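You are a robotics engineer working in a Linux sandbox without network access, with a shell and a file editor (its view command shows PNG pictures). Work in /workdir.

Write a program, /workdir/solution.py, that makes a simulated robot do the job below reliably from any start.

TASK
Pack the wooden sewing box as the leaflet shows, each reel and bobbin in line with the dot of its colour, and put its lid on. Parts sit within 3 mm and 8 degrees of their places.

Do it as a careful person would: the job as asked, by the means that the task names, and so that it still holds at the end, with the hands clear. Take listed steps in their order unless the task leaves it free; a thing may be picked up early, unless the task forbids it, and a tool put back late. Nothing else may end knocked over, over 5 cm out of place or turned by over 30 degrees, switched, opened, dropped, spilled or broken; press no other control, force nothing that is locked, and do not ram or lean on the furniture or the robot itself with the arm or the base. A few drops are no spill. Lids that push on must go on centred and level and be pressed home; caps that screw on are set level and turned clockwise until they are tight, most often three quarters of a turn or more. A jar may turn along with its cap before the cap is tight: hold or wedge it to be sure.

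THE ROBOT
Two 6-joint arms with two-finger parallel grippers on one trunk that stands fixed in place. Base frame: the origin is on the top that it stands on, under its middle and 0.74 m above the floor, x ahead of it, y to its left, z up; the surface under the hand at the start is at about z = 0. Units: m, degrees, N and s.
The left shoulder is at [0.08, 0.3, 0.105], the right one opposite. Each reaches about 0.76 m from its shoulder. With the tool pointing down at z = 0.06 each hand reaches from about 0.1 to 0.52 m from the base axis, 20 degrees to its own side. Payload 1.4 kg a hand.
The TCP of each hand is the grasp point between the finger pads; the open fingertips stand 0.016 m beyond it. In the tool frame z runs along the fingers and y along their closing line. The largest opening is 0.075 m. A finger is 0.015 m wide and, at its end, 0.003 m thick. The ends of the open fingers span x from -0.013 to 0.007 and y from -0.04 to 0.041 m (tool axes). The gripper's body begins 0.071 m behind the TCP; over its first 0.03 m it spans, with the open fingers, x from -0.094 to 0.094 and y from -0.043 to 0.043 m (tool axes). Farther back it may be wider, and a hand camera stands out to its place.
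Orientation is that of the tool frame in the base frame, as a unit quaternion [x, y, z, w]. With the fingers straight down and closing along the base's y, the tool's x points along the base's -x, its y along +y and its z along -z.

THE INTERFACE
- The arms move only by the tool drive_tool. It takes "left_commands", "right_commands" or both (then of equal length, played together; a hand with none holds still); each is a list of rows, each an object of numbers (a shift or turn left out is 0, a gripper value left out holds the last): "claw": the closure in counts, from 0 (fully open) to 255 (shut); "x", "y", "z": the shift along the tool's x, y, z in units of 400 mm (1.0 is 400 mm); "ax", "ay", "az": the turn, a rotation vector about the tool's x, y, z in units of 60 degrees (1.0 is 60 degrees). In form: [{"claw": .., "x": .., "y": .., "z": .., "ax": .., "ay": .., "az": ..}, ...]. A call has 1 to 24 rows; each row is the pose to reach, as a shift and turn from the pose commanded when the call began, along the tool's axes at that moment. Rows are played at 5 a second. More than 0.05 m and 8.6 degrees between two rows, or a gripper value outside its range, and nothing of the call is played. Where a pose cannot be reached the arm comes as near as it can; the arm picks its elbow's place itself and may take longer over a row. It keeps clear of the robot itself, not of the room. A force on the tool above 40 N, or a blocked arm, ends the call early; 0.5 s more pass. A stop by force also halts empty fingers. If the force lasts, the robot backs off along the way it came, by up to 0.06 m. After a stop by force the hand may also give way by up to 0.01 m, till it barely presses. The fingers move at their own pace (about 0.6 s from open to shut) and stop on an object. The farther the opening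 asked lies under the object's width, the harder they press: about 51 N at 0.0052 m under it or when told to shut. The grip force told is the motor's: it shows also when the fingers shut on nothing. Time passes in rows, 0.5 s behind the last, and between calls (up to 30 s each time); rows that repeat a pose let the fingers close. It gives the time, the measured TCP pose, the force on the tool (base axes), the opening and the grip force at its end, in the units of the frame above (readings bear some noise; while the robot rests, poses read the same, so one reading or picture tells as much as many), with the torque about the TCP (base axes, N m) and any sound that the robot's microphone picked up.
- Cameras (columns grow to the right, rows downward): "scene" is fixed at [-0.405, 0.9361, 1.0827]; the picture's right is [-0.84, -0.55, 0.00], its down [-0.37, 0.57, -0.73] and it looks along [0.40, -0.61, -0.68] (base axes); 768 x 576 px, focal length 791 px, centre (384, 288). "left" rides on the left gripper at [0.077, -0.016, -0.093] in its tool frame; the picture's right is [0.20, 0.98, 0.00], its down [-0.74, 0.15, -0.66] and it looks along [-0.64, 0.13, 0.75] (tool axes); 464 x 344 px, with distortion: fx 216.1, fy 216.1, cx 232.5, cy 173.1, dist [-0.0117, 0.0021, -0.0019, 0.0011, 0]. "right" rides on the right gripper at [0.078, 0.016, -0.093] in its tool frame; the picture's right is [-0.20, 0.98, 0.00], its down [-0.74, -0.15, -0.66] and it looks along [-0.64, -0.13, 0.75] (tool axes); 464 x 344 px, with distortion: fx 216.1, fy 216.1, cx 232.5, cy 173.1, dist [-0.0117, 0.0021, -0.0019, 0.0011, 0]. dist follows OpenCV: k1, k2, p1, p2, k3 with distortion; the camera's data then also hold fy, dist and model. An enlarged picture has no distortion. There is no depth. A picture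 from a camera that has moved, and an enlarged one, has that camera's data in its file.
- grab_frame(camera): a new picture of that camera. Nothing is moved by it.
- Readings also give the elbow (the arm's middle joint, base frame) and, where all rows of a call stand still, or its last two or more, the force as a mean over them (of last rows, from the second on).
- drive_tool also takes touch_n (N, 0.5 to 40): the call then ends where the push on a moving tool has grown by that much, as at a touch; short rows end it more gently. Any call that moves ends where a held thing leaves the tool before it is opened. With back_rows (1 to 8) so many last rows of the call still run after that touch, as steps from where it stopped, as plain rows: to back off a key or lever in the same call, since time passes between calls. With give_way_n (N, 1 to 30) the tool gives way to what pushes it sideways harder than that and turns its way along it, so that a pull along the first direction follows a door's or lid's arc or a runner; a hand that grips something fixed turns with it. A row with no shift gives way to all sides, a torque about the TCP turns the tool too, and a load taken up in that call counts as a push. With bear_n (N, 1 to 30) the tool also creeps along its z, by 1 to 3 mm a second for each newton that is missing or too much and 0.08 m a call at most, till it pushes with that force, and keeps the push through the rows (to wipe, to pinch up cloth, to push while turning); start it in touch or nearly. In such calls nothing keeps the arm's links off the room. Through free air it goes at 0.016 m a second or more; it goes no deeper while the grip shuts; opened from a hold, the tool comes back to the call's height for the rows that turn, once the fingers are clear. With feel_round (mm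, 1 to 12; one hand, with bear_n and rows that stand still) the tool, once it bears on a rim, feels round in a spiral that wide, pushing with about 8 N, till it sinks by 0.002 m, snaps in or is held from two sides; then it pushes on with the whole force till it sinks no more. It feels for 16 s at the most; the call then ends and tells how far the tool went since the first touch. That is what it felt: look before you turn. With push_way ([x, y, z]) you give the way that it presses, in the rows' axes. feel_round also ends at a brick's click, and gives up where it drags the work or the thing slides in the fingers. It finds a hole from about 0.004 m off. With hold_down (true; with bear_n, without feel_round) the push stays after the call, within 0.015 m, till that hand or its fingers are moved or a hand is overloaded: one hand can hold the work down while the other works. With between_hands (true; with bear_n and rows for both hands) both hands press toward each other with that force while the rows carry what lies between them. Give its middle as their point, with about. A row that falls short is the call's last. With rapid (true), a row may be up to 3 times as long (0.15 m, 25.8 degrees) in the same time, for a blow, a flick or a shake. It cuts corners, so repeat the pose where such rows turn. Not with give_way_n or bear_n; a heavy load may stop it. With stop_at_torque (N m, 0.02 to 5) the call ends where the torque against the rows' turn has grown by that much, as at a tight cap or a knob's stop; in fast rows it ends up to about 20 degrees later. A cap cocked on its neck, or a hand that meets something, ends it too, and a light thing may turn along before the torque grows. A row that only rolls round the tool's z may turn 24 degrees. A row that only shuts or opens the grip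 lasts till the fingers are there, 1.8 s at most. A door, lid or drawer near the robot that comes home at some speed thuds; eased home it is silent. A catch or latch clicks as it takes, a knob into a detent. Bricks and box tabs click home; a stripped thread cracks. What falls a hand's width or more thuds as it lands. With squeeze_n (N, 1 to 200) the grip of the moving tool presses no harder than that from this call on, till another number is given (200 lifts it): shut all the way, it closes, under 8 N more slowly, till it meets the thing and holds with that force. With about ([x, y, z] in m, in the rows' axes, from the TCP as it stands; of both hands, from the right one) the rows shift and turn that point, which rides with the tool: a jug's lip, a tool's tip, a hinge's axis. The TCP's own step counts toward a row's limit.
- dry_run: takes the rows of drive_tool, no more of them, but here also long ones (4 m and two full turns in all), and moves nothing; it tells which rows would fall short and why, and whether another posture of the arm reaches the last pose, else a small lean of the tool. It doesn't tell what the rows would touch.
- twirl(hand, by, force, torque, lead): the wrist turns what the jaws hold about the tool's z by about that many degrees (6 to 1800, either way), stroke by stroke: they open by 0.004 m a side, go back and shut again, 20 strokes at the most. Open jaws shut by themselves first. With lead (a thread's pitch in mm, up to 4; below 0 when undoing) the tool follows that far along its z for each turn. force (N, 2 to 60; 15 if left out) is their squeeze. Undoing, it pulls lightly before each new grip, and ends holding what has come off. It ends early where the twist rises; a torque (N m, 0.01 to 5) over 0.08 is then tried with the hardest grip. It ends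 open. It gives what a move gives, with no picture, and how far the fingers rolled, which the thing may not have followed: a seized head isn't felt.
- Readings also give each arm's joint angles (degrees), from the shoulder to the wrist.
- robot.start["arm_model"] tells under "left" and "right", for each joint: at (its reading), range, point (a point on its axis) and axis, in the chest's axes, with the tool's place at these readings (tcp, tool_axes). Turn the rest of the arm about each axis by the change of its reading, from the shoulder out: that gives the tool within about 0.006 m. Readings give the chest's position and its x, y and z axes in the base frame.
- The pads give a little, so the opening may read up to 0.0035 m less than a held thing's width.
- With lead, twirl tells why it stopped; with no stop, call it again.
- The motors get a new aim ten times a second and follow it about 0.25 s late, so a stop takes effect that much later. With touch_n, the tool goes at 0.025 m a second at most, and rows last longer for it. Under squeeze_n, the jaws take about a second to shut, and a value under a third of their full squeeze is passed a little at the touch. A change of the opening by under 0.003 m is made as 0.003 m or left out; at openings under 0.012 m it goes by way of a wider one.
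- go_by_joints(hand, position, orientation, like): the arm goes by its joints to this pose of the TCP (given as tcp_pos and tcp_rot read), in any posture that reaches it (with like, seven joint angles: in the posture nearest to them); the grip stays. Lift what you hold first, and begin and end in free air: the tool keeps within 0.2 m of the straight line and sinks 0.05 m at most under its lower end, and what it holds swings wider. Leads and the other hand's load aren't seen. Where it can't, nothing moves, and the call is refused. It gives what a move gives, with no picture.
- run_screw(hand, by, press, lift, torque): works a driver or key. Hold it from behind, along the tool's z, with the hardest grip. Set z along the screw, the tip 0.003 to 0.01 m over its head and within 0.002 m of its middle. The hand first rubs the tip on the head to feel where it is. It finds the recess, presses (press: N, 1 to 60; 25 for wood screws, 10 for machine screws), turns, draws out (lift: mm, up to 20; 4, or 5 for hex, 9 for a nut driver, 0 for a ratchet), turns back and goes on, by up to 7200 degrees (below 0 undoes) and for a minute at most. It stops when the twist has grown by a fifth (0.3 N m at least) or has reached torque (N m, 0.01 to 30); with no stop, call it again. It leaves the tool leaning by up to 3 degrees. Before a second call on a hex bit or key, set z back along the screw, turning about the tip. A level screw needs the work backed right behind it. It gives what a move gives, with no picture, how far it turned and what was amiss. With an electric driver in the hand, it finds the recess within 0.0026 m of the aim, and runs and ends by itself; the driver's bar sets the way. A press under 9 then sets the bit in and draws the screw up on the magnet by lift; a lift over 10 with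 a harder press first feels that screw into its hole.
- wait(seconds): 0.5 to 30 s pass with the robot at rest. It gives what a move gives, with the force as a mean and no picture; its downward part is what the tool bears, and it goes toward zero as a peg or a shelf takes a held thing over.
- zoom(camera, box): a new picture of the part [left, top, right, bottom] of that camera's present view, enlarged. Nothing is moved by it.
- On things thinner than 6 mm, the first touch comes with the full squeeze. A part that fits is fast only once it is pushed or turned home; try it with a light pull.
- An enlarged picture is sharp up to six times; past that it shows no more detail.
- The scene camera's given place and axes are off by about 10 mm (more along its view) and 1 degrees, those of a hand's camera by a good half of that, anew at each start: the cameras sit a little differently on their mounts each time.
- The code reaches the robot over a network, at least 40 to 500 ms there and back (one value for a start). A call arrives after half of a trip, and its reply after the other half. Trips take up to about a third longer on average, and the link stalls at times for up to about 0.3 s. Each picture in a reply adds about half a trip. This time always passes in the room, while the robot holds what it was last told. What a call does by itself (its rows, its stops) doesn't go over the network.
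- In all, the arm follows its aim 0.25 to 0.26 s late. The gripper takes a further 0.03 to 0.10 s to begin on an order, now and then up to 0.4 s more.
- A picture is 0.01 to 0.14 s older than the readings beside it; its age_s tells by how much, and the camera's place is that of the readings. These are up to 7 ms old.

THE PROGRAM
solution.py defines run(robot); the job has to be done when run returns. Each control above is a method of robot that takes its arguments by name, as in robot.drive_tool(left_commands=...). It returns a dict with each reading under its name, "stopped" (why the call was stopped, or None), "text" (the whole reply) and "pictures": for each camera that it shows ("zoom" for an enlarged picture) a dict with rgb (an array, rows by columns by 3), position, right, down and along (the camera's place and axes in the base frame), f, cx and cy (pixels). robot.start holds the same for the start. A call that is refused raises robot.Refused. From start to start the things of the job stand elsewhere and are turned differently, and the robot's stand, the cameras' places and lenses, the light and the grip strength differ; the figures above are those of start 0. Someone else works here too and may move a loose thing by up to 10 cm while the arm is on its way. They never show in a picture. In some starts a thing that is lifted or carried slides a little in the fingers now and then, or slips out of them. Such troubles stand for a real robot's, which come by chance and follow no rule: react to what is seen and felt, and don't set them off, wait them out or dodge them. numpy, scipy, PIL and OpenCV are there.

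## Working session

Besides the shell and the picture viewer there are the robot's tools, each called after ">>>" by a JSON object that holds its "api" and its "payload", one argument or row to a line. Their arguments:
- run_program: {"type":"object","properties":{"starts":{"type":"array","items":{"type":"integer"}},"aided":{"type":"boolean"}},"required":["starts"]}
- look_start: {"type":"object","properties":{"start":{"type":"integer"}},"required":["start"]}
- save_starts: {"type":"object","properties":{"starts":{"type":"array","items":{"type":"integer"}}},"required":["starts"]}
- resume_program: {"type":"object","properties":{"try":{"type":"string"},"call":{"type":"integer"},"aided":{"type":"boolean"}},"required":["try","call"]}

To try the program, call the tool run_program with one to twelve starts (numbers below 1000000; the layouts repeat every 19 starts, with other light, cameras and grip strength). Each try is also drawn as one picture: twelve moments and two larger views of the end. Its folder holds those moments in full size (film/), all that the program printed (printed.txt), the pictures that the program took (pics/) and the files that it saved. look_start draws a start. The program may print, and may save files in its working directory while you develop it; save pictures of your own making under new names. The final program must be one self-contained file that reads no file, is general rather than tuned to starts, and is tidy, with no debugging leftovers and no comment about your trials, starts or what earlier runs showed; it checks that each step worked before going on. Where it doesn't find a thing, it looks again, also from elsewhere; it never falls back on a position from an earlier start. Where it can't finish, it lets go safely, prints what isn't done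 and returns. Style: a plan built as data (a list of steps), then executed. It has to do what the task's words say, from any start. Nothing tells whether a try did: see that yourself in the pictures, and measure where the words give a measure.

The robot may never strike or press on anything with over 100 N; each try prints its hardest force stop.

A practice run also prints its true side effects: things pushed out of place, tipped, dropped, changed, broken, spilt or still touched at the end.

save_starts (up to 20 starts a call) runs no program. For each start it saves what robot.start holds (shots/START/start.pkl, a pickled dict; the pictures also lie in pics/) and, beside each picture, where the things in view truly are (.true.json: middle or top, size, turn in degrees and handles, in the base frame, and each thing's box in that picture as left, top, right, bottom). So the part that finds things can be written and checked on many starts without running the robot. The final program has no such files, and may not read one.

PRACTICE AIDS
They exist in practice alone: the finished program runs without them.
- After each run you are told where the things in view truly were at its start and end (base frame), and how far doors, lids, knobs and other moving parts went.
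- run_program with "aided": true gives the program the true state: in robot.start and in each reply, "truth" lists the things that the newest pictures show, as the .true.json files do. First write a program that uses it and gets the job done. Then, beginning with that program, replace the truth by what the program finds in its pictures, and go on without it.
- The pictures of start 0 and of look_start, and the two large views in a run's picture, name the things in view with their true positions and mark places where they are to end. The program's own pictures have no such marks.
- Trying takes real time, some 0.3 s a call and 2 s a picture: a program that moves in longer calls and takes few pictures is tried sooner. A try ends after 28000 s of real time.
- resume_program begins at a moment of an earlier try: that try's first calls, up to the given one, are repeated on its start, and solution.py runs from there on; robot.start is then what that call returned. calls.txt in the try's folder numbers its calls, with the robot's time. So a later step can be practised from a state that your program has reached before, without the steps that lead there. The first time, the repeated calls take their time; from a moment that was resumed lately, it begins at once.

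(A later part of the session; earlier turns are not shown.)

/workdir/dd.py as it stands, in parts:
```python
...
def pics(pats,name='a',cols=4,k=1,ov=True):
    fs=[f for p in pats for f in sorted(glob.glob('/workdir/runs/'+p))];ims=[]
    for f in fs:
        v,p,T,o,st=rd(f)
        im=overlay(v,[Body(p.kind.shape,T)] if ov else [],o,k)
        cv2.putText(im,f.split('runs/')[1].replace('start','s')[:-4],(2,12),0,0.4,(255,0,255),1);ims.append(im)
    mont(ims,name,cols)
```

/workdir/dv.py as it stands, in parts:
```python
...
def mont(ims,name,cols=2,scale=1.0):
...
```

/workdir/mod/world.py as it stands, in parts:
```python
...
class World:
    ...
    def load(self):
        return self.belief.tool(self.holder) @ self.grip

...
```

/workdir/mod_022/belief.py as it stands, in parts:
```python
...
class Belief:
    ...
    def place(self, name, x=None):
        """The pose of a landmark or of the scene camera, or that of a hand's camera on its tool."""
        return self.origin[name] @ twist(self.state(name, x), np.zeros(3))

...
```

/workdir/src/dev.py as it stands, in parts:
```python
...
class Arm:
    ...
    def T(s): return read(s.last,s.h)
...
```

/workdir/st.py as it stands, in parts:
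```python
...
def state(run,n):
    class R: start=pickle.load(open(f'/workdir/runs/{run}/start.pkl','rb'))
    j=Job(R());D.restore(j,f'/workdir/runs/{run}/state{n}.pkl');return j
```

```bash
cd /workdir && cat mod/world.py mod/belief.py
```

```text
from planner import *

# ---------------------------------------------------------------- the things of the job


@dataclasses.dataclass(eq=False)
class Part:
    """seat is its place in the box (mm, degrees), catch how high above that it can be caught, and play how far off,
    along and across, it still goes in; tight is the least force that presses it home. T is where it was last seen;
    it is lost when it was missed there since, and vouched for when a search has then found it in that very place."""
    name: str
    kind: Kind
    seat: tuple
    catch: float
    play: tuple
    tight: float = 0
    T: np.ndarray = None
    packed: bool = False
    lost: bool = False
    vouched: bool = False
    tries: int = 0

    @property
    def body(self):
        return Body(self.kind.shape, self.T)


def make_parts():
    """The parts, those first that are the easiest to tell from the rest."""
    flat = [(22, 0, 0, 8, 0), (28, 0, 0, 8, 0.25), (33, 0, 0, 8, 1.25), (22, 90, 0, 40, 1), (28, 90, 0, 40, 1.25), (22, 90, 3.5, 40, 2), (28, 90, 3.5, 40, 2.25)]
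    along = [(height, 0, offset, 5, abs(offset) / 25 + height / 30 - 1) for height in (30, 38) for offset in (0, -25, 25, -50, 50, -68, 68)]
    return [Part('lid', Kind(LID, 'lid', heights(18, 24), 2, 1, 0), (0, 0, RIM - 6, 0), 6, (3.5, 3.5), 19),
            Part('tape measure', Kind(TAPE, 'pink', heights(48, 14.5, 12.8), drop=1.5), (-34, -2, FLOOR, 0), 5.7, (1.6, 1.6)),
            Part('pincushion', Kind(CUSHION, 'green', heights(40, 17, 20, 23), flips=1, drop=4), (100, 52, FLOOR, 0), 7.6, (0.9, 0.9)),
            Part('needle tube', Kind(TUBE, 'purple', heights(16, 34, 43), lean=6, drop=5), (100, -26, FLOOR, 0), 15.6, (0.9, 0.9)),
            Part('divider', Kind(DIVIDER, 'beech', along, 2, 2, 0), (64, 0, FLOOR, 90), 46.1, (6, 0.7)),
            *(Part(f'{t} reel', Kind(reel_shape(t), t, heights(30, 26, 33), drop=5), (0, 50, FLOOR, 0), 26.1, (1.5, 1.5)) for t in THREADS[::-1]),
            Part('chalk', Kind(CHALK, 'chalk', flat, 2, 4, 6, 4), (100, -62, FLOOR, 0), 13.4, (3, 0.6)),
            *(Part(f'{t} bobbin', Kind(bobbin_shape(t), t, heights(20, 7.4, 8.6, 9.8)), (0, -56, SHELF, 0), 9.2, (1.3, 1.3), 12)
              for t in THREADS[::-1]),
            Part('thimble', Kind(THIMBLE, 'brass', [*heights(18, 8, 11), (16.3, 0, 0, 17, 2)], flips=1, drop=3), (100, 6, 26.6, 0), 12, (2, 2))]


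BOX_AREA, BOARD_AREA, LID_AREA = ((0.14, 0.55), (-0.08, 0.42)), ((0.14, 0.55), (-0.38, 0.1)), ((0.12, 0.56), (0.22, 0.72))
PART_AREAS = (((0.27, 0.57), (-0.38, 0.13)), ((0.01, 0.32), (-0.38, 0.13)))
UNEXPLORED = Body(Shape([(100, 520, -400, 700, 0, 70, 'table'), (520, 760, -400, 700, 0, 250, 'paper')], pitch=100), np.eye(4))
ASIDE = {hand: np.array([(base, *bend, 0, 0) for base in bases for bend in ((-60, 120, 80), (-35, 125, 70), (-75, 150, 45), (0, 80, 80))]) * DEG
         for hand, bases in (('left', (75, 0, 40, 110, 140, -35)), ('right', (0, 30, 60)))}


def grid(area, n=7, height=0.02):
    return np.array([(x, y, height) for x in np.linspace(*area[0], n) for y in np.linspace(*area[1], n)])


def around(point, reach):
    return (point[X] - reach, point[X] + reach), (point[Y] - reach, point[Y] + reach)


class World:
    """What is known of the table, and the looks that keep it up to date."""

    def __init__(self, robot):
        self.robot, self.belief = robot, Belief(robot.start)
        self.arms = {hand: Arm(robot, hand, self.belief) for hand in SIDE}
        self.gain = {name: white_balance(picture['rgb']) for name, picture in robot.start['pictures'].items()}
        self.lens = {name: View(name, picture, self.gain[name]) for name, picture in robot.start['pictures'].items()}
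        self.parts = {part.name: part for part in make_parts()}
        self.landmarks, self.props, self.wall, self.dots = {}, {}, -0.39, np.zeros((5, 5))
        self.surveyed, self.held, self.holder, self.grip = False, None, None, None

    # ------------------------------------------------------------ bodies

    def landmark(self, name):
        return Body(self.landmarks[name], self.belief.place(name))

    def goal(self, part):
        x, y, z, yaw = part.seat
        if part.kind.colour in THREADS:
            x = COLUMNS[self.threads().index(part.kind.colour)]
        return self.belief.place('box') @ shift(x * MM, y * MM, z * MM) @ turn(Z, yaw * DEG)

    def threads(self):
        """The dots' colours from one end of the shelf to the other."""
        return tuple(THREADS[k] for k in linear_sum_assignment(self.dots)[1])

    def load(self):
        return self.belief.tool(self.holder) @ self.grip

    def things(self, *but):
        for part in self.parts.values():
            if part.packed or part is self.held:
                part.T = self.goal(part) if part.packed else self.load()
        return [part.body for part in self.parts.values() if part.T is not None and part not in but]

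    def fixtures(self, *but):
        return [STAND, POSTS, *self.props.values(), *(self.landmark(name) for name in self.landmarks if name not in but)]

    def scenery(self, view, *but):
        """All bodies that a view may show, but for some."""
        bodies = [TABLE, *self.fixtures(*but), *self.things(*but)]
        if view.name in SIDE:
            bodies += [Body(PALM, view.tool), *fingers(view.tool, view.opening)]
        return bodies

    def terrain(self, *but):
        wall = Body(Shape([(-90, 760, -600, self.wall / MM, 0, 600, 'table')], pitch=100), np.eye(4))
        return Terrain([wall, *self.fixtures(), *self.things(self.held, *but), *([] if self.surveyed else [UNEXPLORED])])

    # ------------------------------------------------------------ moving about

    def travel(self, hand, goal, opening=None, then=()):
        """Takes an arm to some joint angles, if it can then go on to others."""
        arm = self.arms[hand]
        if np.abs(goal - arm.q).max() > 0.8 * DEG:
            gripper = hand_balls(round(max(arm.opening, opening or 0), 2))[::2]
            load = apply(self.grip, self.held.kind.outline[::2]) if self.held and hand == self.holder else np.zeros((1, 3))
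            for way in routes(self.belief, self.terrain(), hand, goal, gripper, np.c_[load, np.full(len(load), MM)])[:12:3]:
                if arm.allowed([*way, *then]):
                    return arm.follow(way, opening)
            raise NoWay(f'no free way for the {hand} arm')

    def park(self, *hands):
        for hand in hands:
            try:
                self.travel(hand, PARKED[hand])
            except NoWay:
                self.arms[hand].rise(0.05)
                self.travel(hand, PARKED[hand])

    def unblock(self, points):
        """Moves the arms to where they hide the fewest of some points from the scene camera."""
        eye = self.belief.camera('scene')[:3, 3]
        rays = unit(points - eye)
        for hand, postures in ASIDE.items():
            balls = self.belief.balls(hand, np.vstack([self.belief.q[hand], postures]))
            centres = balls[..., :3] - eye
            hidden = ((centres ** 2).sum(-1)[..., None] - (centres @ rays.T) ** 2 < (balls[..., 3:] + 0.01) ** 2).any(1).mean(1)
            cost = hidden[1:] + 0.015 * length(postures - self.belief.q[hand]) + 0.02
            for k in np.argsort(cost)[:np.sum(cost < hidden[0])]:
                with contextlib.suppress(NoWay):
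                    self.travel(hand, postures[k])
                    break

    def visit(self, hand, point, side=0.0, distance=0.18):
        """Turns a hand's camera on a point, from so far to the side; tells whether it could."""
        out = point - SHOULDER[hand]
        yaw, tilt, far = np.array(list(itertools.product(np.arange(-75, 76, 15) * DEG, np.arange(0, 46, 15) * DEG, (0.1, 0.13, 0.17, 0.22)))).T
        tools = shift(*point) @ turn(Z, np.arctan2(out[Y], out[X]) + yaw) @ turn(Y, np.pi - tilt) @ shift(0.35 * far - 0.04, 0, -far)
        q, (other,) = self.belief.joints(hand, tools), set(SIDE) - {hand}
        cost = np.where((joint_room(q) > 3 * DEG) & (tools[:, Z, 3] > 0.11), np.abs(yaw - side) + tilt + 8 * np.abs(far - distance), np.inf)
        for k in np.argsort(cost)[:min(np.isfinite(cost).sum(), 4)]:
            with contextlib.suppress(NoWay):
                self.park(other)
                self.travel(hand, q[k], opening=WIDE)
                return True
        return False

    # ------------------------------------------------------------ looking

    def picture(self, name, points=None, most=6.0):
        """A view of a camera, enlarged up to most times to hold some points."""
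        if points is None:
            picture = self.robot.grab_frame(camera=name)['pictures'][name]
        else:
            lens = self.lens[name]
            lens.T = self.belief.camera(name)
            uv = np.clip(lens.project(points), 0, lens.size)
            size = np.clip((np.ptp(uv, axis=0) / lens.size).max(), 1 / most, 1) * lens.size
            corner = np.clip((uv.min(0) + uv.max(0) - size) / 2, 0, lens.size - size)
            picture = self.robot.zoom(camera=name, box=np.r_[corner, corner + size].astype(int).tolist())['pictures']['zoom']
        view = View(name, picture, self.gain[name])
        if name in SIDE:
            self.belief.moved(name, inverse(name, view.T @ inv(self.belief.origin[name])))
            view.tool, view.opening = self.belief.tool(name), self.arms[name].opening
        view.T = self.belief.camera(name)
        for hand in set(SIDE) - {name}:
            view.hide(self.belief.balls(hand)[1:])
        view.hide(POLE)
        view.truth = self.robot.truth  # dev
        return view

    def align(self, view, *but):
        """Corrects the belief by the landmarks in a view, and tells how well each one that should show did."""
        scores, board = {}, self.belief.place('board') if 'board' in self.landmarks else None
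        for name in [name for name in self.landmarks if name not in but]:
            body = self.landmark(name)
            if view.shows(view.project(apply(body.T, body.shape.points[::7]))).mean() > 0.03:
                fit = self.belief.learn(view, functools.partial(self.belief.place, name), [body], self.scenery(view, name, *but))
                scores |= {name: fit.score} if fit.count >= 40 else {}
                if view.name in SIDE:
                    view.tool = self.belief.tool(view.name)
        if board is not None:
            for thing in (*self.parts.values(), *self.props.values()):
                if thing.T is not None:
                    thing.T = self.belief.place('board') @ inv(board) @ thing.T
        return scores

    def overview(self, area, *but):
        self.unblock(grid(area))
        view = self.picture('scene', grid(area))
        self.align(view, *but)
        return view

    def calibrate(self, hand):
        """Finds how the camera sits on a hand, from its open fingers; tells whether they showed well."""
        view = self.picture(hand, apply(self.belief.tool(hand), [(x, y, z) for x, z in ((0.01, 0.035), (-0.05, -0.05)) for y in (-0.06, 0.06)]))

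        def fitted(guess):
            belief = copy.deepcopy(self.belief)
            belief.state(hand)[:3] = guess
            fit = belief.learn(view, lambda x: belief.tool(hand, x=x), fingers(view.tool, view.opening), [], noise=spread(0.2, 0.15))
            return fit.score * min(fit.count / 200, 1), belief

        score, best = max(map(fitted, np.vstack([np.zeros(3), np.eye(3), -np.eye(3)]) * (7, 7, 11) * MM), key=lambda tried: tried[0])
        dev('calibrate', hand, f'{score:.2f}', best.state(hand) / np.repeat([MM, DEG], 3))
        if score > 0.6:
            self.belief.x, self.belief.P = best.x, best.P
        return score > 0.6
from vision import *

# ---------------------------------------------------------------- where the cameras and hands truly are


def read_pose(reply, hand):
    return pose(Rotation.from_quat(reply[hand + '_tcp_rot']), reply[hand + '_tcp_pos'])


class Belief:
    """A Kalman filter over what the readings leave open: the cameras' mounts, the arms' bases, their joints' zeros and
    play, and the places of the box and the board, which serve as landmarks. Joint angles are always those of the motors."""

    PLAY, MEMORY = 0.25 * DEG, 25 * DEG

    def __init__(self, start):
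        priors = {'scene': spread(13, 1.1), 'box': spread(0, 0), 'board': spread(0, 0)}
        self.origin, self.q, self.shunned = {'scene': camera_pose(start['pictures']['scene'])}, {}, {hand: [] for hand in SIDE}
        for hand in SIDE:
            self.origin[hand] = inv(read_pose(start, hand)) @ camera_pose(start['pictures'][hand])
            self.q[hand] = inverse(hand, read_pose(start, hand))
            priors |= {hand: spread((5, 5, 8), 0.6), (hand, 'base'): spread(3, 0.15), (hand, 'zeros'): np.eye(6) * (1.7 * DEG) ** 2,
                       (hand, 'play'): np.eye(6) * self.PLAY ** 2}
        self.slot = {name: slice(6 * i, 6 * i + 6) for i, name in enumerate(priors)}
        self.x, self.P = np.zeros(6 * len(priors)), block_diag(*priors.values())

    def state(self, name, x=None):
        return (self.x if x is None else x)[..., self.slot[name]]

    def place(self, name, x=None):
        """The pose of a landmark or of the scene camera, or that of a hand's camera on its tool."""
        return self.origin[name] @ twist(self.state(name, x), np.zeros(3))

    def base(self, hand, x=None):
        return twist(self.state((hand, 'base'), x), SHOULDER[hand])

    def offsets(self, hand, x=None):
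        return self.state((hand, 'zeros'), x) + self.state((hand, 'play'), x)

    def tool(self, hand, q=None, x=None):
        return self.base(hand, x) @ forward(hand, (self.q[hand] if q is None else q) + self.offsets(hand, x))

    def joints(self, hand, T):
        return inverse(hand, inv(self.base(hand)) @ T) - self.offsets(hand)

    def balls(self, hand, q=None):
        return arm_balls(hand, (self.q[hand] if q is None else q) + self.offsets(hand))

    def camera(self, name, x=None):
        return self.tool(name, x=x) @ self.place(name, x) if name in SIDE else self.place(name, x)

    def loosen(self, name, cov, keep=1.0):
        s = self.slot[name]
        self.x[s] *= keep
        self.P[s] *= keep
        self.P[:, s] *= keep
        self.P[s, s] += cov

    def moved(self, hand, q, shaken=0.0):
        way = length(q - self.q[hand])
        keep = np.exp(-way / self.MEMORY - 0.12 * (way > 0.05 * DEG) - shaken)
        self.loosen((hand, 'play'), np.eye(6) * (1 - keep ** 2) * self.PLAY ** 2, keep)
        self.q[hand] = q

    def put(self, name, T, cov):
        self.origin[name] = T
        self.loosen(name, cov, 0.0)

    def doubt(self, view, place, pivot):
        """How a thing at place(x) would seem to move in a view for a change of the state, and the covariance of that."""
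        tried = self.x + 1e-5 * np.eye(len(self.x))
        H = untwist(self.camera(view.name) @ inv(self.camera(view.name, tried)) @ place(tried) @ inv(place(self.x)), pivot).T / 1e-5
        return H, H @ self.P @ H.T

    def learn(self, view, place, bodies, others, least=0.45, noise=spread(0.15, 0.06)):
        """Fits bodies that ride on place(x) in a view and, if enough of their edges show, takes that in."""
        view.T, pivot = self.camera(view.name), np.mean([body.centre for body in bodies], 0)
        H, S = self.doubt(view, place, pivot)
        S = S + noise
        fit = Fit(view, bodies, others, pivot, S)
        if fit.score >= least and fit.count >= 40:
            K = self.P @ H.T @ inv(np.eye(6) + fit.info @ S)
            self.x = self.x + K @ fit.pull
            self.P -= K @ fit.info @ H @ self.P
            self.P = (self.P + self.P.T) / 2
            view.T = self.camera(view.name)
        return fit
```

```bash
cd /workdir && ls runs/029_start205 | head -50; grep -v DRY runs/029_start205/dev.txt | head -70 | cut -c1-220; cat runs/029_start205/printed.txt | head -20
```

```text
calls.txt
d0062_study_lid.pkl
d0081_study_lid.pkl
d0102_study_lid.pkl
d0120_study_lid.pkl
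dev.txt
film
film.png
log.pkl
pics
printed.txt
solution.py
start.pkl
state55.pkl
BIAS [2.5 2.5 0.5]
calibrate left 0.92 [ 6.9 -3.1 -0.5  0.1  0.3 -0.4]
calibrate right 0.96 [-9.   4.  -1.6  0.1 -0.1  0.7]
dots ('white', 'black', 'red', 'blue', 'yellow') [0 1 2 3 4]
lid 55 72 188
    -0.03/0.06 0.18/0.27 seen 0.49 study [-23.5  11.9   0.1] tilt 0.2 
TROUBLE the lid is not seen where it was 62
  landmark box 0.08
  REFOUND [ 55.5 -28.8   0. ]
  landmark board 0.92
lid 72 127 264
  found lid [410.2 241.   26.7] [0. 0. 1.]
    -0.22/0.33 0.11/0.16 seen 0.34 study [-2.   2.2  0.3] tilt 0.5 
TROUBLE the lid is not seen where it was 81
  landmark box 0.93
  landmark board 0.94
lid 88 150 302
  found lid [357.8 -44.5  24.1] [0. 0. 1.]
    0.65/0.27 0.72/0.19 seen 0.27 study [-0.1 -2.6 -0.8] tilt 1.8 
  take left cost 1.4 room 6.3 above -0.8
  down [1.9 0.7 0.6] [-0.   0.1 -0.   0.  -0.1 -0.1]
  grip 0.0 18.0 [-0.3  0.  -0.1]
TROUBLE the fingers missed the lid 106
  landmark box 0.92
  landmark board 0.97
lid 113 189 364
    0.70/0.15 0.71/0.25 seen 0.19 study [  0.1 -16.2   7.4] tilt 0.1 
  take  cost inf room 0.0 above 0.0
  blocker pincushion
TROUBLE the pincushion is not to be seen 206
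  landmark box 0.93
  landmark board 0.96
lid 213 339 604
  blocker pincushion
TROUBLE the pincushion is not to be seen 303
  landmark box 0.93
  landmark board 0.96
lid 309 481 832
  blocker pincushion
TROUBLE the pincushion is not to be seen 385
  landmark box 0.93
  landmark board 0.95
lid 391 609 1043
  blocker pincushion
TROUBLE the pincushion is not to be seen 473
  landmark box 0.93
  landmark board 0.96
lid 479 741 1257
  blocker pincushion
TROUBLE the pincushion is not to be seen 561
  landmark box 0.93
  landmark board 0.96
lid 567 874 1480
  blocker pincushion
TROUBLE the pincushion is not to be seen 655
  landmark box 0.93
  landmark board 0.96
lid 661 1024 1736
  blocker pincushion
TROUBLE the pincushion is not to be seen 741
  landmark box 0.93
  landmark board 0.96
lid 747 1156 1961
  blocker pincushion
TROUBLE the pincushion is not to be seen 829
  landmark box 0.93
  landmark board 0.96
lid 835 1291 2194
  blocker pincushion
TROUBLE the pincushion is not to be seen 919
put the lid on: the lid is not seen where it was
put the lid on: the lid is not seen where it was
put the lid on: the fingers missed the lid
put the lid on: the pincushion is not to be seen
put the lid on: the pincushion is not to be seen
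put the lid on: the pincushion is not to be seen
put the lid on: the pincushion is not to be seen
put the lid on: the pincushion is not to be seen
put the lid on: the pincushion is not to be seen
put the lid on: the pincushion is not to be seen
put the lid on: the pincushion is not to be seen
put the lid on: the pincushion is not to be seen
put the lid on: the lid could not be packed
Not done: put the lid on; check the lid
```

View /workdir/runs/029_start205/film.png

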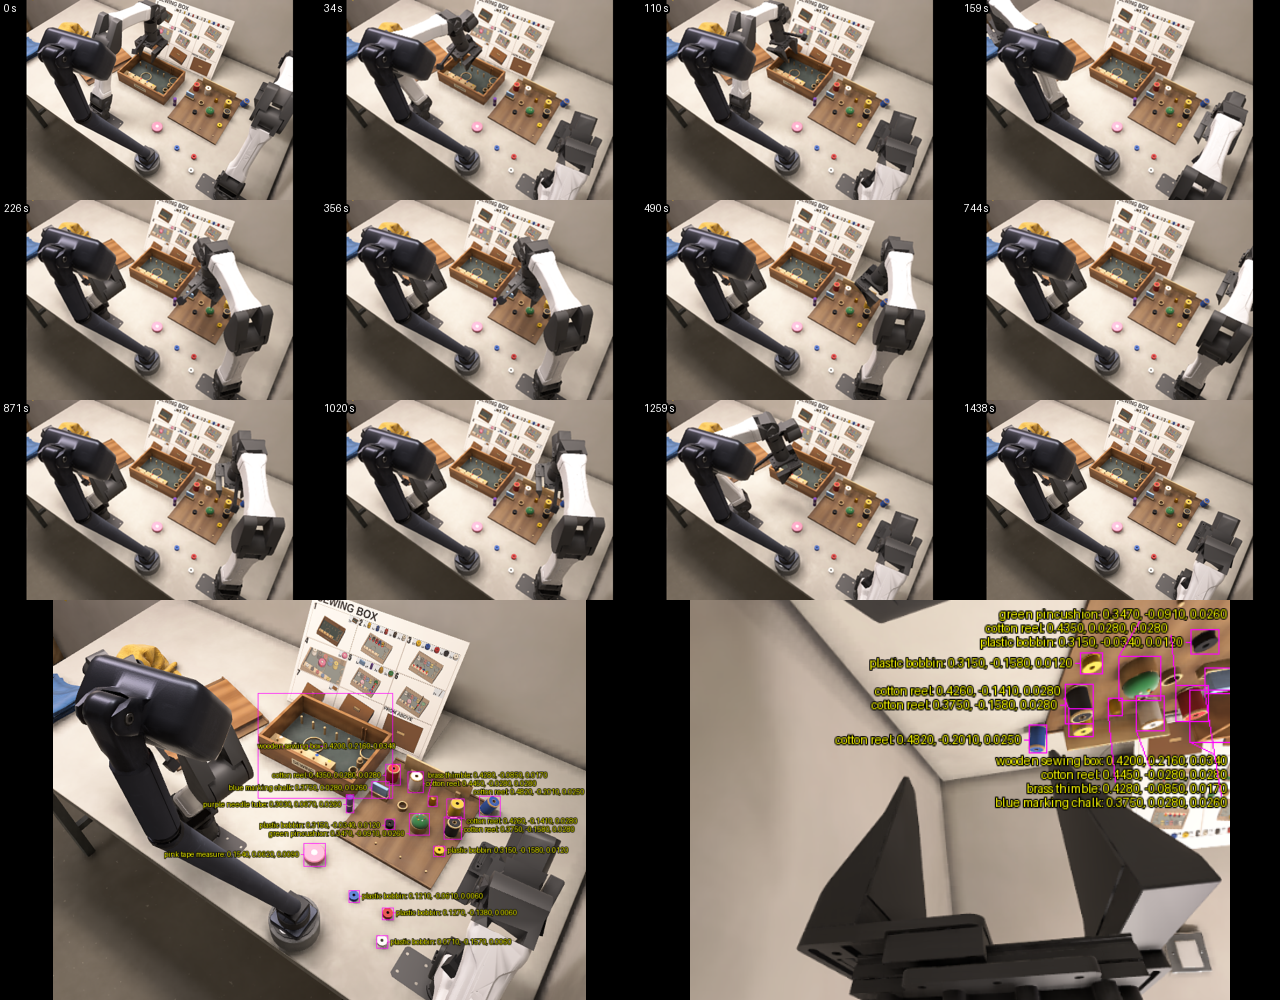

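```bash
cd /workdir && export OMP_NUM_THREADS=1 && cat dd.py && cat st.py && cat mod/dev.py && sed -n 1,70p runs/029_start205/calls.txt | cut -c1-150
```

```text
from dv import *
from world import make_parts
PARTS={p.name:p for p in make_parts()}
def rd(path):
    v,name,T,st=pickle.load(open(path,'rb'))
        d=v;v=View.__new__(View);v.__dict__.update(d);v.maps={};v.rgb=cv2.imdecode(d['rgb'],-1);v.hidden=cv2.imdecode(d['hidden'],-1)
    v.rgb=v.rgb.astype(np.float32)
    others=[TABLE,STAND,POSTS,Body(LEAFLET,st['leaflet']),Body(box_shape(st['threads']),st['box']),Body(BOARD,st['board'])]+[Body(PARTS[n].kind.shape,t) for n,t in st['parts'].items() if n!=name]
    if v.name in SIDE: others+=[Body(PALM,v.tool),*fingers(v.tool,v.opening)]
    return v,PARTS[name],T,others,st
def pics(pats,name='a',cols=4,k=1,ov=True):
    fs=[f for p in pats for f in sorted(glob.glob('/workdir/runs/'+p))];ims=[]
    for f in fs:
        v,p,T,o,st=rd(f)
        im=overlay(v,[Body(p.kind.shape,T)] if ov else [],o,k)
        cv2.putText(im,f.split('runs/')[1].replace('start','s')[:-4],(2,12),0,0.4,(255,0,255),1);ims.append(im)
    mont(ims,name,cols)
import sys,pickle,time; sys.path.insert(0,'/workdir/mod')
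from job import *
import dev as D
def state(run,n):
    class R: start=pickle.load(open(f'/workdir/runs/{run}/start.pkl','rb'))
    j=Job(R());D.restore(j,f'/workdir/runs/{run}/state{n}.pkl');return j
from shapes import *
import time,pickle,copy,os
np.set_printoptions(precision=1,suppress=True,linewidth=200)
T0=time.time();RESUME=None
def clock(): return round(time.time()-T0)
def dev(*a,**k):
    with open('dev.txt','a') as f: print(*a,file=f,**k)
def keep(w,name):
    d=dict(x=w.belief.__dict__,arms={h:{k:v for k,v in a.__dict__.items() if k not in('robot','belief')} for h,a in w.arms.items()},
           parts={n:(p.T,p.packed,p.lost,p.tries) for n,p in w.parts.items()},held=w.held and w.held.name,props={k:b.T for k,b in w.props.items()},
           lens={k:(v.f,v.c) for k,v in w.lens.items()},
           **{k:getattr(w,k) for k in ('gain','wall','dots','surveyed','holder','width','perch','grip','first_grip')})
    pickle.dump(d,open(f'{name}.pkl','wb'))
def restore(w,path):
    d=pickle.load(open(path,'rb'));w.belief.__dict__.update(d['x'])
    for h,a in d['arms'].items(): w.arms[h].__dict__.update(a)
    for n,v in d['parts'].items(): p=w.parts[n];p.T,p.packed,p.lost,p.tries=v;p.tries=0
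    for k in ('gain','wall','dots','surveyed','holder','width','perch','grip','first_grip'): setattr(w,k,d[k])
    for k,(f,c) in d['lens'].items(): w.lens[k].f,w.lens[k].c=f,c
    w.held=d['held'] and w.parts[d['held']];w.landmarks=dict(box=box_shape(w.threads()),board=BOARD);w.props={k:Body(LEAFLET if k=='leaflet' else LID_BOARD,T) for k,T in d['props'].items()}
def resume(job,left):
    if RESUME:
        run,n=RESUME
        if 'scene' in job.robot.start['pictures']: pass
        restore(job,f'/workdir/runs/{run}/state{n}.pkl');job.robot.n=n
        return left[3:]
    return [s for s in left if not s.parts or not ONLY or any(k in p for k in ONLY for p in s.parts)]
BIAS=np.zeros(3)
ONLY=()
class Counted:
    """numbers the calls like calls.txt"""
    def __init__(s,r,n=0):
        s.r,s.n,s.start,s.Refused,s.t,s.truth=r,n,r.start,r.Refused,0,None
        if RESUME: s.start=pickle.load(open(f'/workdir/runs/{RESUME[0]}/start.pkl','rb'))
        pickle.dump(dict(s.start),open('start.pkl','wb'))
    def __getattr__(s,k):
        def f(**a):
            s.n+=1;o=getattr(s.r,k)(**a);s.t=o.get('time',s.t)
            if k in('drive_tool','wait'):
                with open('log.pkl','ab') as fl: pickle.dump((s.n,a,{x:y for x,y in o.items() if x not in('pictures','truth')}),fl)
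            if k in('zoom','grab_frame'):
                s.truth=o.get('truth')
                for t in s.truth or ():
                    if 'sewing box' in t['name'] and 'lid' not in t['name']: s.box=t
            return o
        return f
def true_off(w,view,part,T):
    """true minus believed centre, relative to the box"""
    b=w.robot.__dict__.get('box');ts=[t for t in view.truth or () if part.name.split()[-1] in t['name']]
    if not b or not ts: return ''
    B=w.belief.place('box');Bt=shift(*b['centre'][:2])@turn(Z,np.arctan2(B[1,0],B[0,0]) if abs((np.arctan2(B[1,0],B[0,0])/DEG-b['yaw']+90)%180-90)<1.2 else b['yaw']*DEG)
    c=apply(Bt@inv(B)@T,part.kind.shape.centre);t=min(ts,key=lambda t:length(c-t['centre']))
    return f"TRUE {(t['centre']-c)/MM} t{t['tilt']}"
def dump(w,view,part,T,tag):
    v={k:x for k,x in view.__dict__.items() if k not in('hsv','maps')};v['rgb']=cv2.imencode('.png',np.clip(np.round(view.rgb),0,255).astype(np.uint8))[1];v['hidden']=cv2.imencode('.png',view.hidden)[1]
    w.things();st=dict(parts={n:p.T for n,p in w.parts.items() if p.T is not None},box=w.belief.place('box'),board=w.belief.place('board'),leaflet=w.props['leaflet'].T,threads=w.threads())
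    pickle.dump((v,part.name,T,st),open(f'd{w.robot.n:04d}_{tag}_{part.name.replace(" ","_")}.pkl','wb'))
1 2.2 s drive_tool
2 4.3 s drive_tool
3 5.4 s dry_run
4 8.5 s drive_tool
5 9.5 s dry_run
6 11.7 s drive_tool
7 11.9 s zoom
8 13.2 s zoom
9 14.6 s grab_frame
10 15.7 s dry_run
11 17.6 s drive_tool
12 17.9 s zoom
13 19.8 s dry_run
14 20.1 s dry_run
15 20.3 s dry_run
16 20.6 s dry_run
17 21.6 s zoom
18 22.7 s zoom
19 24.1 s dry_run
20 26.3 s drive_tool
21 26.5 s zoom
22 28.5 s dry_run
23 29.7 s drive_tool
24 30.5 s dry_run
25 33.8 s drive_tool
26 34.1 s grab_frame
27 35.4 s dry_run
28 37.5 s drive_tool
29 37.7 s grab_frame
30 40.3 s dry_run
31 40.6 s dry_run
32 41.0 s dry_run
33 41.3 s dry_run
34 41.5 s zoom
35 42.6 s dry_run
36 44.5 s drive_tool
37 44.9 s zoom
38 46.0 s dry_run
39 48.1 s drive_tool
40 48.9 s dry_run
41 51.0 s drive_tool
42 51.3 s grab_frame
43 52.3 s dry_run
44 56.6 s drive_tool
45 57.5 s dry_run
46 62.8 s drive_tool
47 63.0 s grab_frame
48 64.0 s dry_run
49 65.2 s drive_tool
50 65.9 s dry_run
51 67.6 s drive_tool
52 67.9 s grab_frame
53 69.1 s dry_run
54 72.1 s drive_tool
55 72.4 s grab_frame
56 102.7 s dry_run
57 106.1 s drive_tool
58 106.8 s dry_run
59 109.8 s drive_tool
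60 111.9 s drive_tool
61 112.2 s grab_frame
62 112.6 s zoom
63 114.1 s drive_tool
64 115.2 s dry_run
65 119.1 s drive_tool
66 119.4 s zoom
67 120.4 s dry_run
68 123.6 s drive_tool
69 123.8 s zoom
70 125.6 s dry_run
```

```bash
cd /workdir && export OMP_NUM_THREADS=1 && python -c "
from dd import *
pics(['029_start205/d00*_study_lid.pkl','029_start205/d01*_study_lid.pkl'],cols=2)
from st import state
j=state('029_start205',55)
print(j.parts['lid'].T[:3,3], np.degrees(np.arctan2(j.parts['lid'].T[1,0],j.parts['lid'].T[0,0])), j.belief.place('box')[:3,3])
" && ls runs/029_start205/pics | head -30; ls shots | head -30; python - <<'E'
import json,glob
for f in glob.glob('/workdir/shots/15/pics/*.true.json')+glob.glob('/workdir/shots/15/*.true.json'):
    for t in json.load(open(f)):
        if 'lid' in t['name'] or 'box' in t['name']: print(f[-22:],t)
E
```

```text
[0.4 0.3 0. ] 91.05289173352314 [0.4 0.2 0. ]
000_left.json
000_left.png
000_right.json
000_right.png
000_scene.json
000_scene.png
009_zoom.json
009_zoom.png
010_zoom.json
010_zoom.png
011_scene.json
011_scene.png
014_zoom.json
014_zoom.png
020_zoom.json
020_zoom.png
021_zoom.json
021_zoom.png
025_zoom.json
025_zoom.png
031_left.json
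031_left.png
034_left.json
034_left.png
040_zoom.json
040_zoom.png
043_zoom.json
043_zoom.png
049_left.json
049_left.png
0
1
10
11
12
13
14
15
16
17
18
2
3
4
5
6
7
8
9Traceback (most recent call last):
  File "<stdin>", line 4, in <module>
TypeError: string indices must be integers, not 'str'
```

View /workdir/v/a.png

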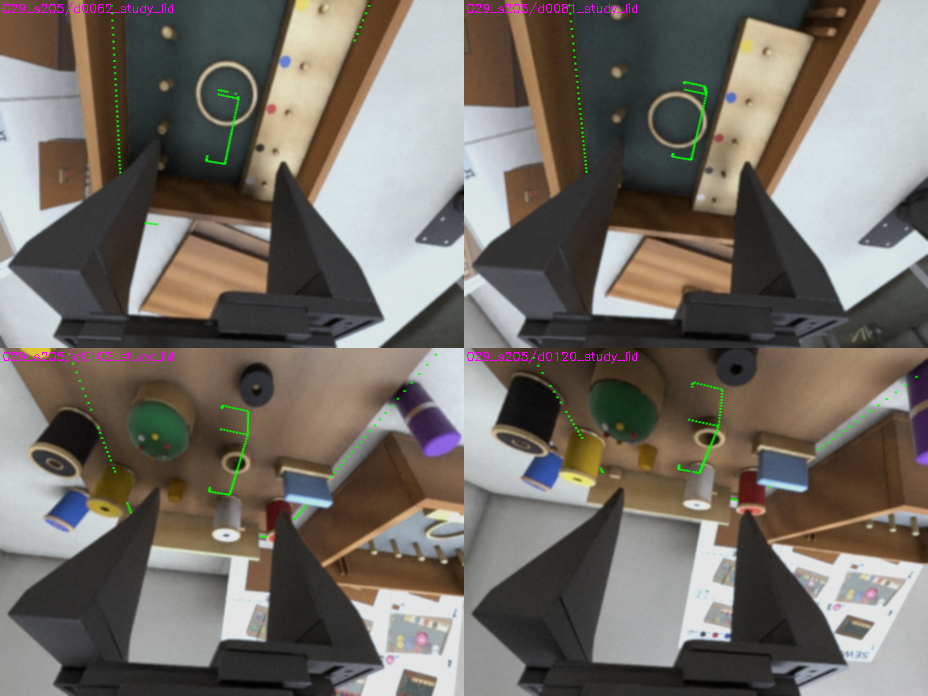

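```bash
cd /workdir && export OMP_NUM_THREADS=1 && python -c "
import cv2,numpy as np
from dv import mont
ims=[cv2.resize(cv2.imread(f'runs/029_start205/pics/{n}.png')[...,::-1],(560,420)) for n in ('000_scene','014_zoom','020_zoom','021_zoom','025_zoom','031_left')]
mont(ims,'a',3)
np.set_printoptions(precision=3,suppress=True)
from st import state
np.set_printoptions(precision=3,suppress=True)
j=state('029_start205',55)
print(j.parts['lid'].T[:3,3], j.belief.place('box')[:3,3])
"; cat resurvey.py; head -c 600 shots/15/pics/*scene*.true.json shots/15/*.true.json 2>/dev/null
```

```text
[0.418 0.276 0.006] [0.366 0.245 0.   ]
from st import *
import glob,json,re,os
from dv import load,true_parts
def survey(run):
    n=min(int(re.findall(r'state(\d+)',f)[0]) for f in glob.glob(f'/workdir/runs/{run}/state*.pkl'))
    j=state(run,n)
    calls=[l.split() for l in open(f'/workdir/runs/{run}/calls.txt') if re.search('zoom|grab',l)]
    fs=sorted(f[:-4] for f in glob.glob(f'/workdir/runs/{run}/pics/*.png') if not os.path.basename(f).startswith('000'))
    fs=[f for f,c in zip(fs,calls) if int(c[0])<=n]
    k=max(i for i,f in enumerate(fs[:16]) if f.endswith('zoom') and fs[i-1].endswith('zoom') and i<len(fs)-1 and fs[i+1].endswith(('left','right')))
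    views=[]
    for f in fs[k-1:k+5]:
        p=load(f);name=f.split('_')[-1];name='scene' if name=='zoom' else name
        v=View(name,p,j.gain[name]);j.belief.q=dict(PARKED)
        if name in SIDE:
            j.belief.moved(name,inverse(name,v.T@inv(j.belief.origin[name])));v.tool,v.opening=j.belief.tool(name),WIDE
        v.T=j.belief.camera(name)
        for h in set(SIDE)-{name}: v.hide(j.belief.balls(h)[1:])
        v.hide(POLE);j.align(v);views.append(v)
    return j,views
def errors(j,s):
    TP=true_parts(s%19);out=[]
    for n,t in TP.items():
        p=j.parts[n]
        if n=='lid':continue
        if p.T is None: out.append(n+' none')
        elif length(p.body.centre-t['centre'])>0.016: out.append(f'{n} off {length(p.body.centre-t["centre"])*1000:.0f}')
    return out
if __name__=='__main__':
    j,views=survey(sys.argv[1])
    for n in ('thimble','yellow bobbin'): j.parts[n].T=None
    for n in ('thimble','yellow bobbin'):
        p=j.parts[n]
        for T,fr in j.candidates(p,views,PARTS_AREA):
            T,q=j.confirm(p,T,fr,views);print(n,apply(T,p.kind.shape.centre)/MM,T[2,:3],f'{q:.2f}')
==> shots/15/pics/000_scene.true.json <==
{"time_s": 0.0, "things": [{"name": "wooden sewing box", "centre": [0.365, 0.245, 0.034], "size": [0.276, 0.19, 0.068], "yaw": -90.0, "tilt": 0, "foot_top_z": [0.0, 0.068], "box": [268, 154, 440, 278]}, {"name": "cotton reel", "centre": [0.445, -0.028, 0.028], "size": [0.03, 0.03, 0.044], "yaw": 149.0, "tilt": 0, "foot_top_z": [0.006, 0.05], "box": [500, 154, 521, 179]}, {"name": "plastic bobbin", "centre": [0.071, -0.157, 0.006], "size": [0.021, 0.02, 0.012], "yaw": -88.0, "tilt": 0, "foot_top_z": [0.0, 0.012], "box": [595, 376, 610, 389]}, {"name": "cotton reel", "centre": [0.375, -0.158, 0.
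```

View /workdir/v/a.png

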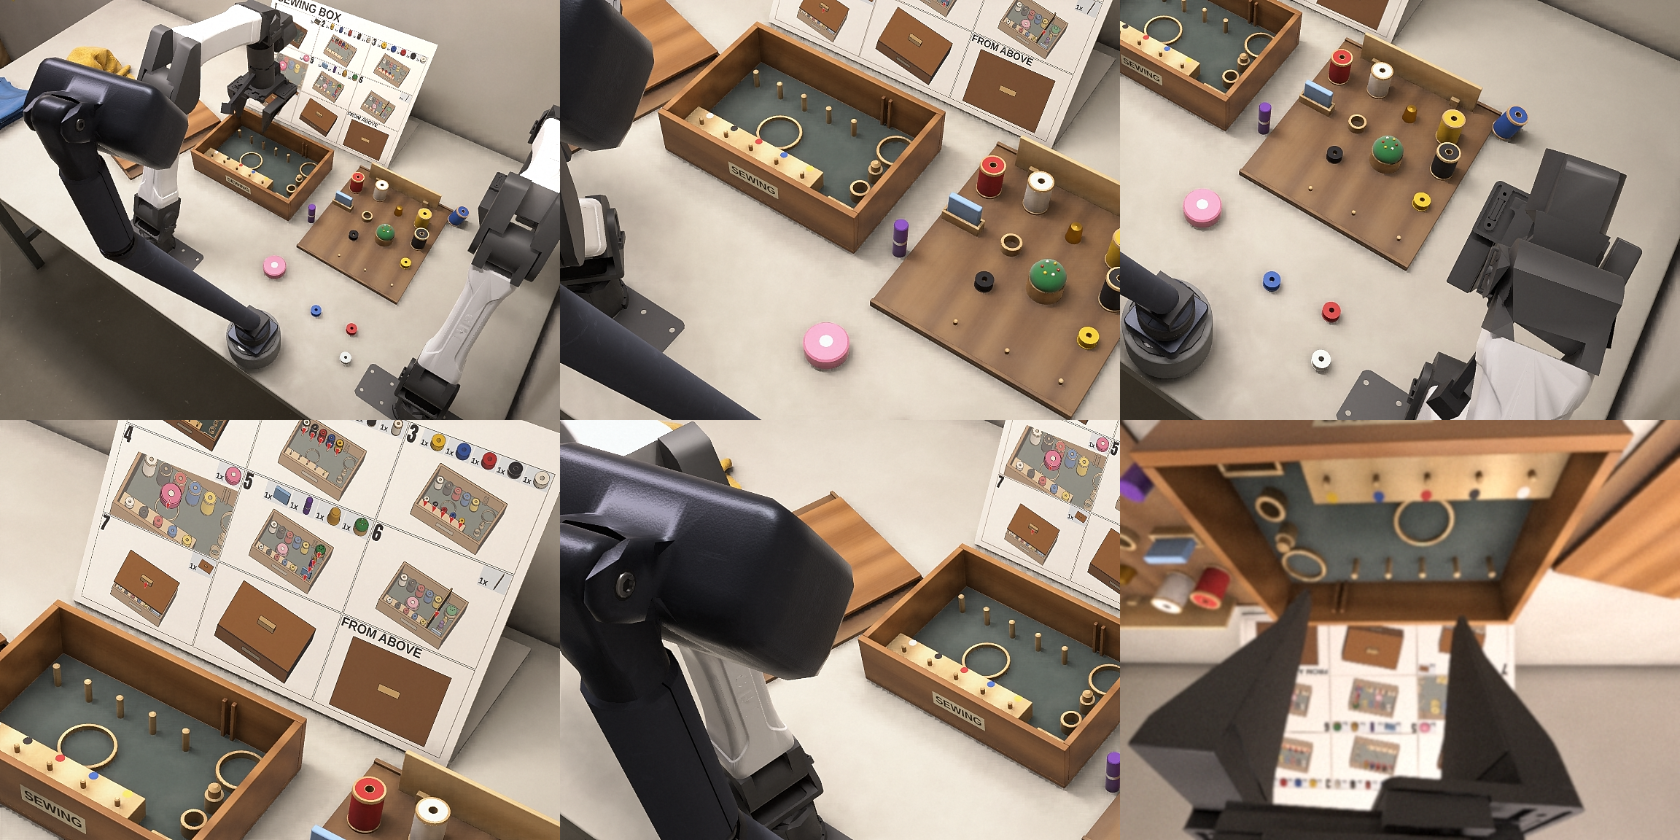

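```bash
cd /workdir && export OMP_NUM_THREADS=1 && sed -n '/^def rectangles/,/^def [a-z]*[^s](/p' mod/vision.py | head -60; grep -n "LID\b\|LID_BOARD\|POLE\|POSTS\|STAND" mod/shapes.py mod/planner.py mod/geometry.py; python - <<'E'
import cv2,numpy as np
from dv import mont
ims=[]
for s in range(19):
    im=cv2.imread(f'/workdir/shots/{s}/pics/000_scene.png')[...,::-1][40:340,0:420].copy()
    cv2.putText(im,str(s),(5,25),0,0.9,(255,0,255),2);ims.append(im)
mont(ims,'a',5)
E
```

```text
def rectangles(view, half, height, area, most):
    """The likeliest poses of a wooden rectangle with these half sides that lies level at this height."""
    step = 2.5 * MM
    blur = max(0.5, 0.4 * step * view.pixels_per_metre(np.r_[np.mean(area, 1), 0]))
    image, shown, points = view.rectified(cv2.GaussianBlur(np.dstack([view.rgb, view.likeness('lid')]), (0, 0), blur), area, height, step)
    wood = cv2.dilate(image[..., 3], np.ones((3, 3))) * cv2.erode(shown.astype(np.uint8), np.ones((3, 3)))
    gradient = np.stack([cv2.Sobel(np.log(image[..., :3] + 20), -1, *order) / 8 for order in ((0, 1), (1, 0))], -1)
    gradient = np.take_along_axis(gradient, length(gradient).argmax(2)[..., None, None], 2)[:, :, 0]
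    gradient = (gradient * (wood / (length(gradient) + 0.04))[..., None]).astype(np.float32)
    n, middle, found = int(np.hypot(*shown.shape)), np.array(shown.shape) / 2, []
    a, b = np.round(np.array(half) / step).astype(int)
    for yaw in np.arange(0, 180, 2.5) * DEG:
        R = turn(Z, yaw)[:2, :2]
        back = np.c_[R, middle - R @ (n / 2, n / 2)]
        along, across = np.moveaxis(np.abs(cv2.warpAffine(gradient, back[::-1][:, [1, 0, 2]], (n, n), flags=cv2.WARP_INVERSE_MAP | cv2.INTER_LINEAR)
                                           @ R.astype(np.float32)), 2, 0)
        ends, sides = cv2.blur(np.maximum(along - 2 * across, 0), (2 * b + 1, 2)), cv2.blur(np.maximum(across - 2 * along, 0), (2, 2 * a + 1))
        total = sum(np.roll(np.sqrt(np.abs(line) + 0.02), k * s, axis) for line, k, axis in ((ends, a, 0), (sides, b, 1)) for s in (-1, 1))
        for _ in range(3):
            i, j = np.unravel_index(total.argmax(), total.shape)
            found.append((total[i, j], points[0, 0, :2] + back @ (i - 0.5, j - 0.5, 1) * step, yaw))
            total[max(i - 6, 0):i + 7, max(j - 6, 0):j + 7] = 0
    kept = []
    for _, place, yaw in sorted(found, key=lambda f: -f[0]):
        if all(length(place - p) > 0.015 or abs(np.sin(yaw - w)) > 0.12 for p, w in kept):
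            kept.append((place, yaw))
    return [shift(*place) @ turn(Z, yaw) for place, yaw in kept[:most]]
mod/shapes.py:181:LID_BOARD = Shape(TRAY)
mod/shapes.py:189:STAND = Body(Shape([(24.6, 94.8, 200.7 * s, 400 * s, 0, 2, 'plate') for s in (-1, 1)], [(0, 0, 0, 44, 50, 50, 0, 'foot')]), np.eye(4))
mod/shapes.py:190:POSTS = Body(Shape(rounds=[(0, 0, 44, 68, 43, 43, 0, 'grip'), (0, 0, 68, 108, 34, 30, 0, 'grip'), (-10, 0, 108, 175, 26, 26, 0, 'grip'),
mod/shapes.py:232:LID = Shape([(-129, 129, -86, 86, 0, 6, 'beech'), (-138, 138, -95, 95, 6, 12, 'lid'), (-29.6, 29.6, -8.6, 8.6, 12, 36.1, 'beech')])
mod/planner.py:127:    struck = tight[0] | (gap_between(arm, np.vstack([belief.balls(other), POLE])) < 0) | (gap_between(load, arm[..., BALLS[:, 0] < 2, :]) < 0.012)
mod/planner.py:160:        free = np.min([terrain.clearance(arm[:, LINK_BALLS]), gap_between(arm, np.vstack([belief.balls(other, PARKED[other]), POLE])) - 5 * MM,
mod/geometry.py:99:POLE = np.array([(-0.365 * (z - 0.1), 0, z, 0.024) for z in np.arange(0.16, 0.66, 0.02)])
```

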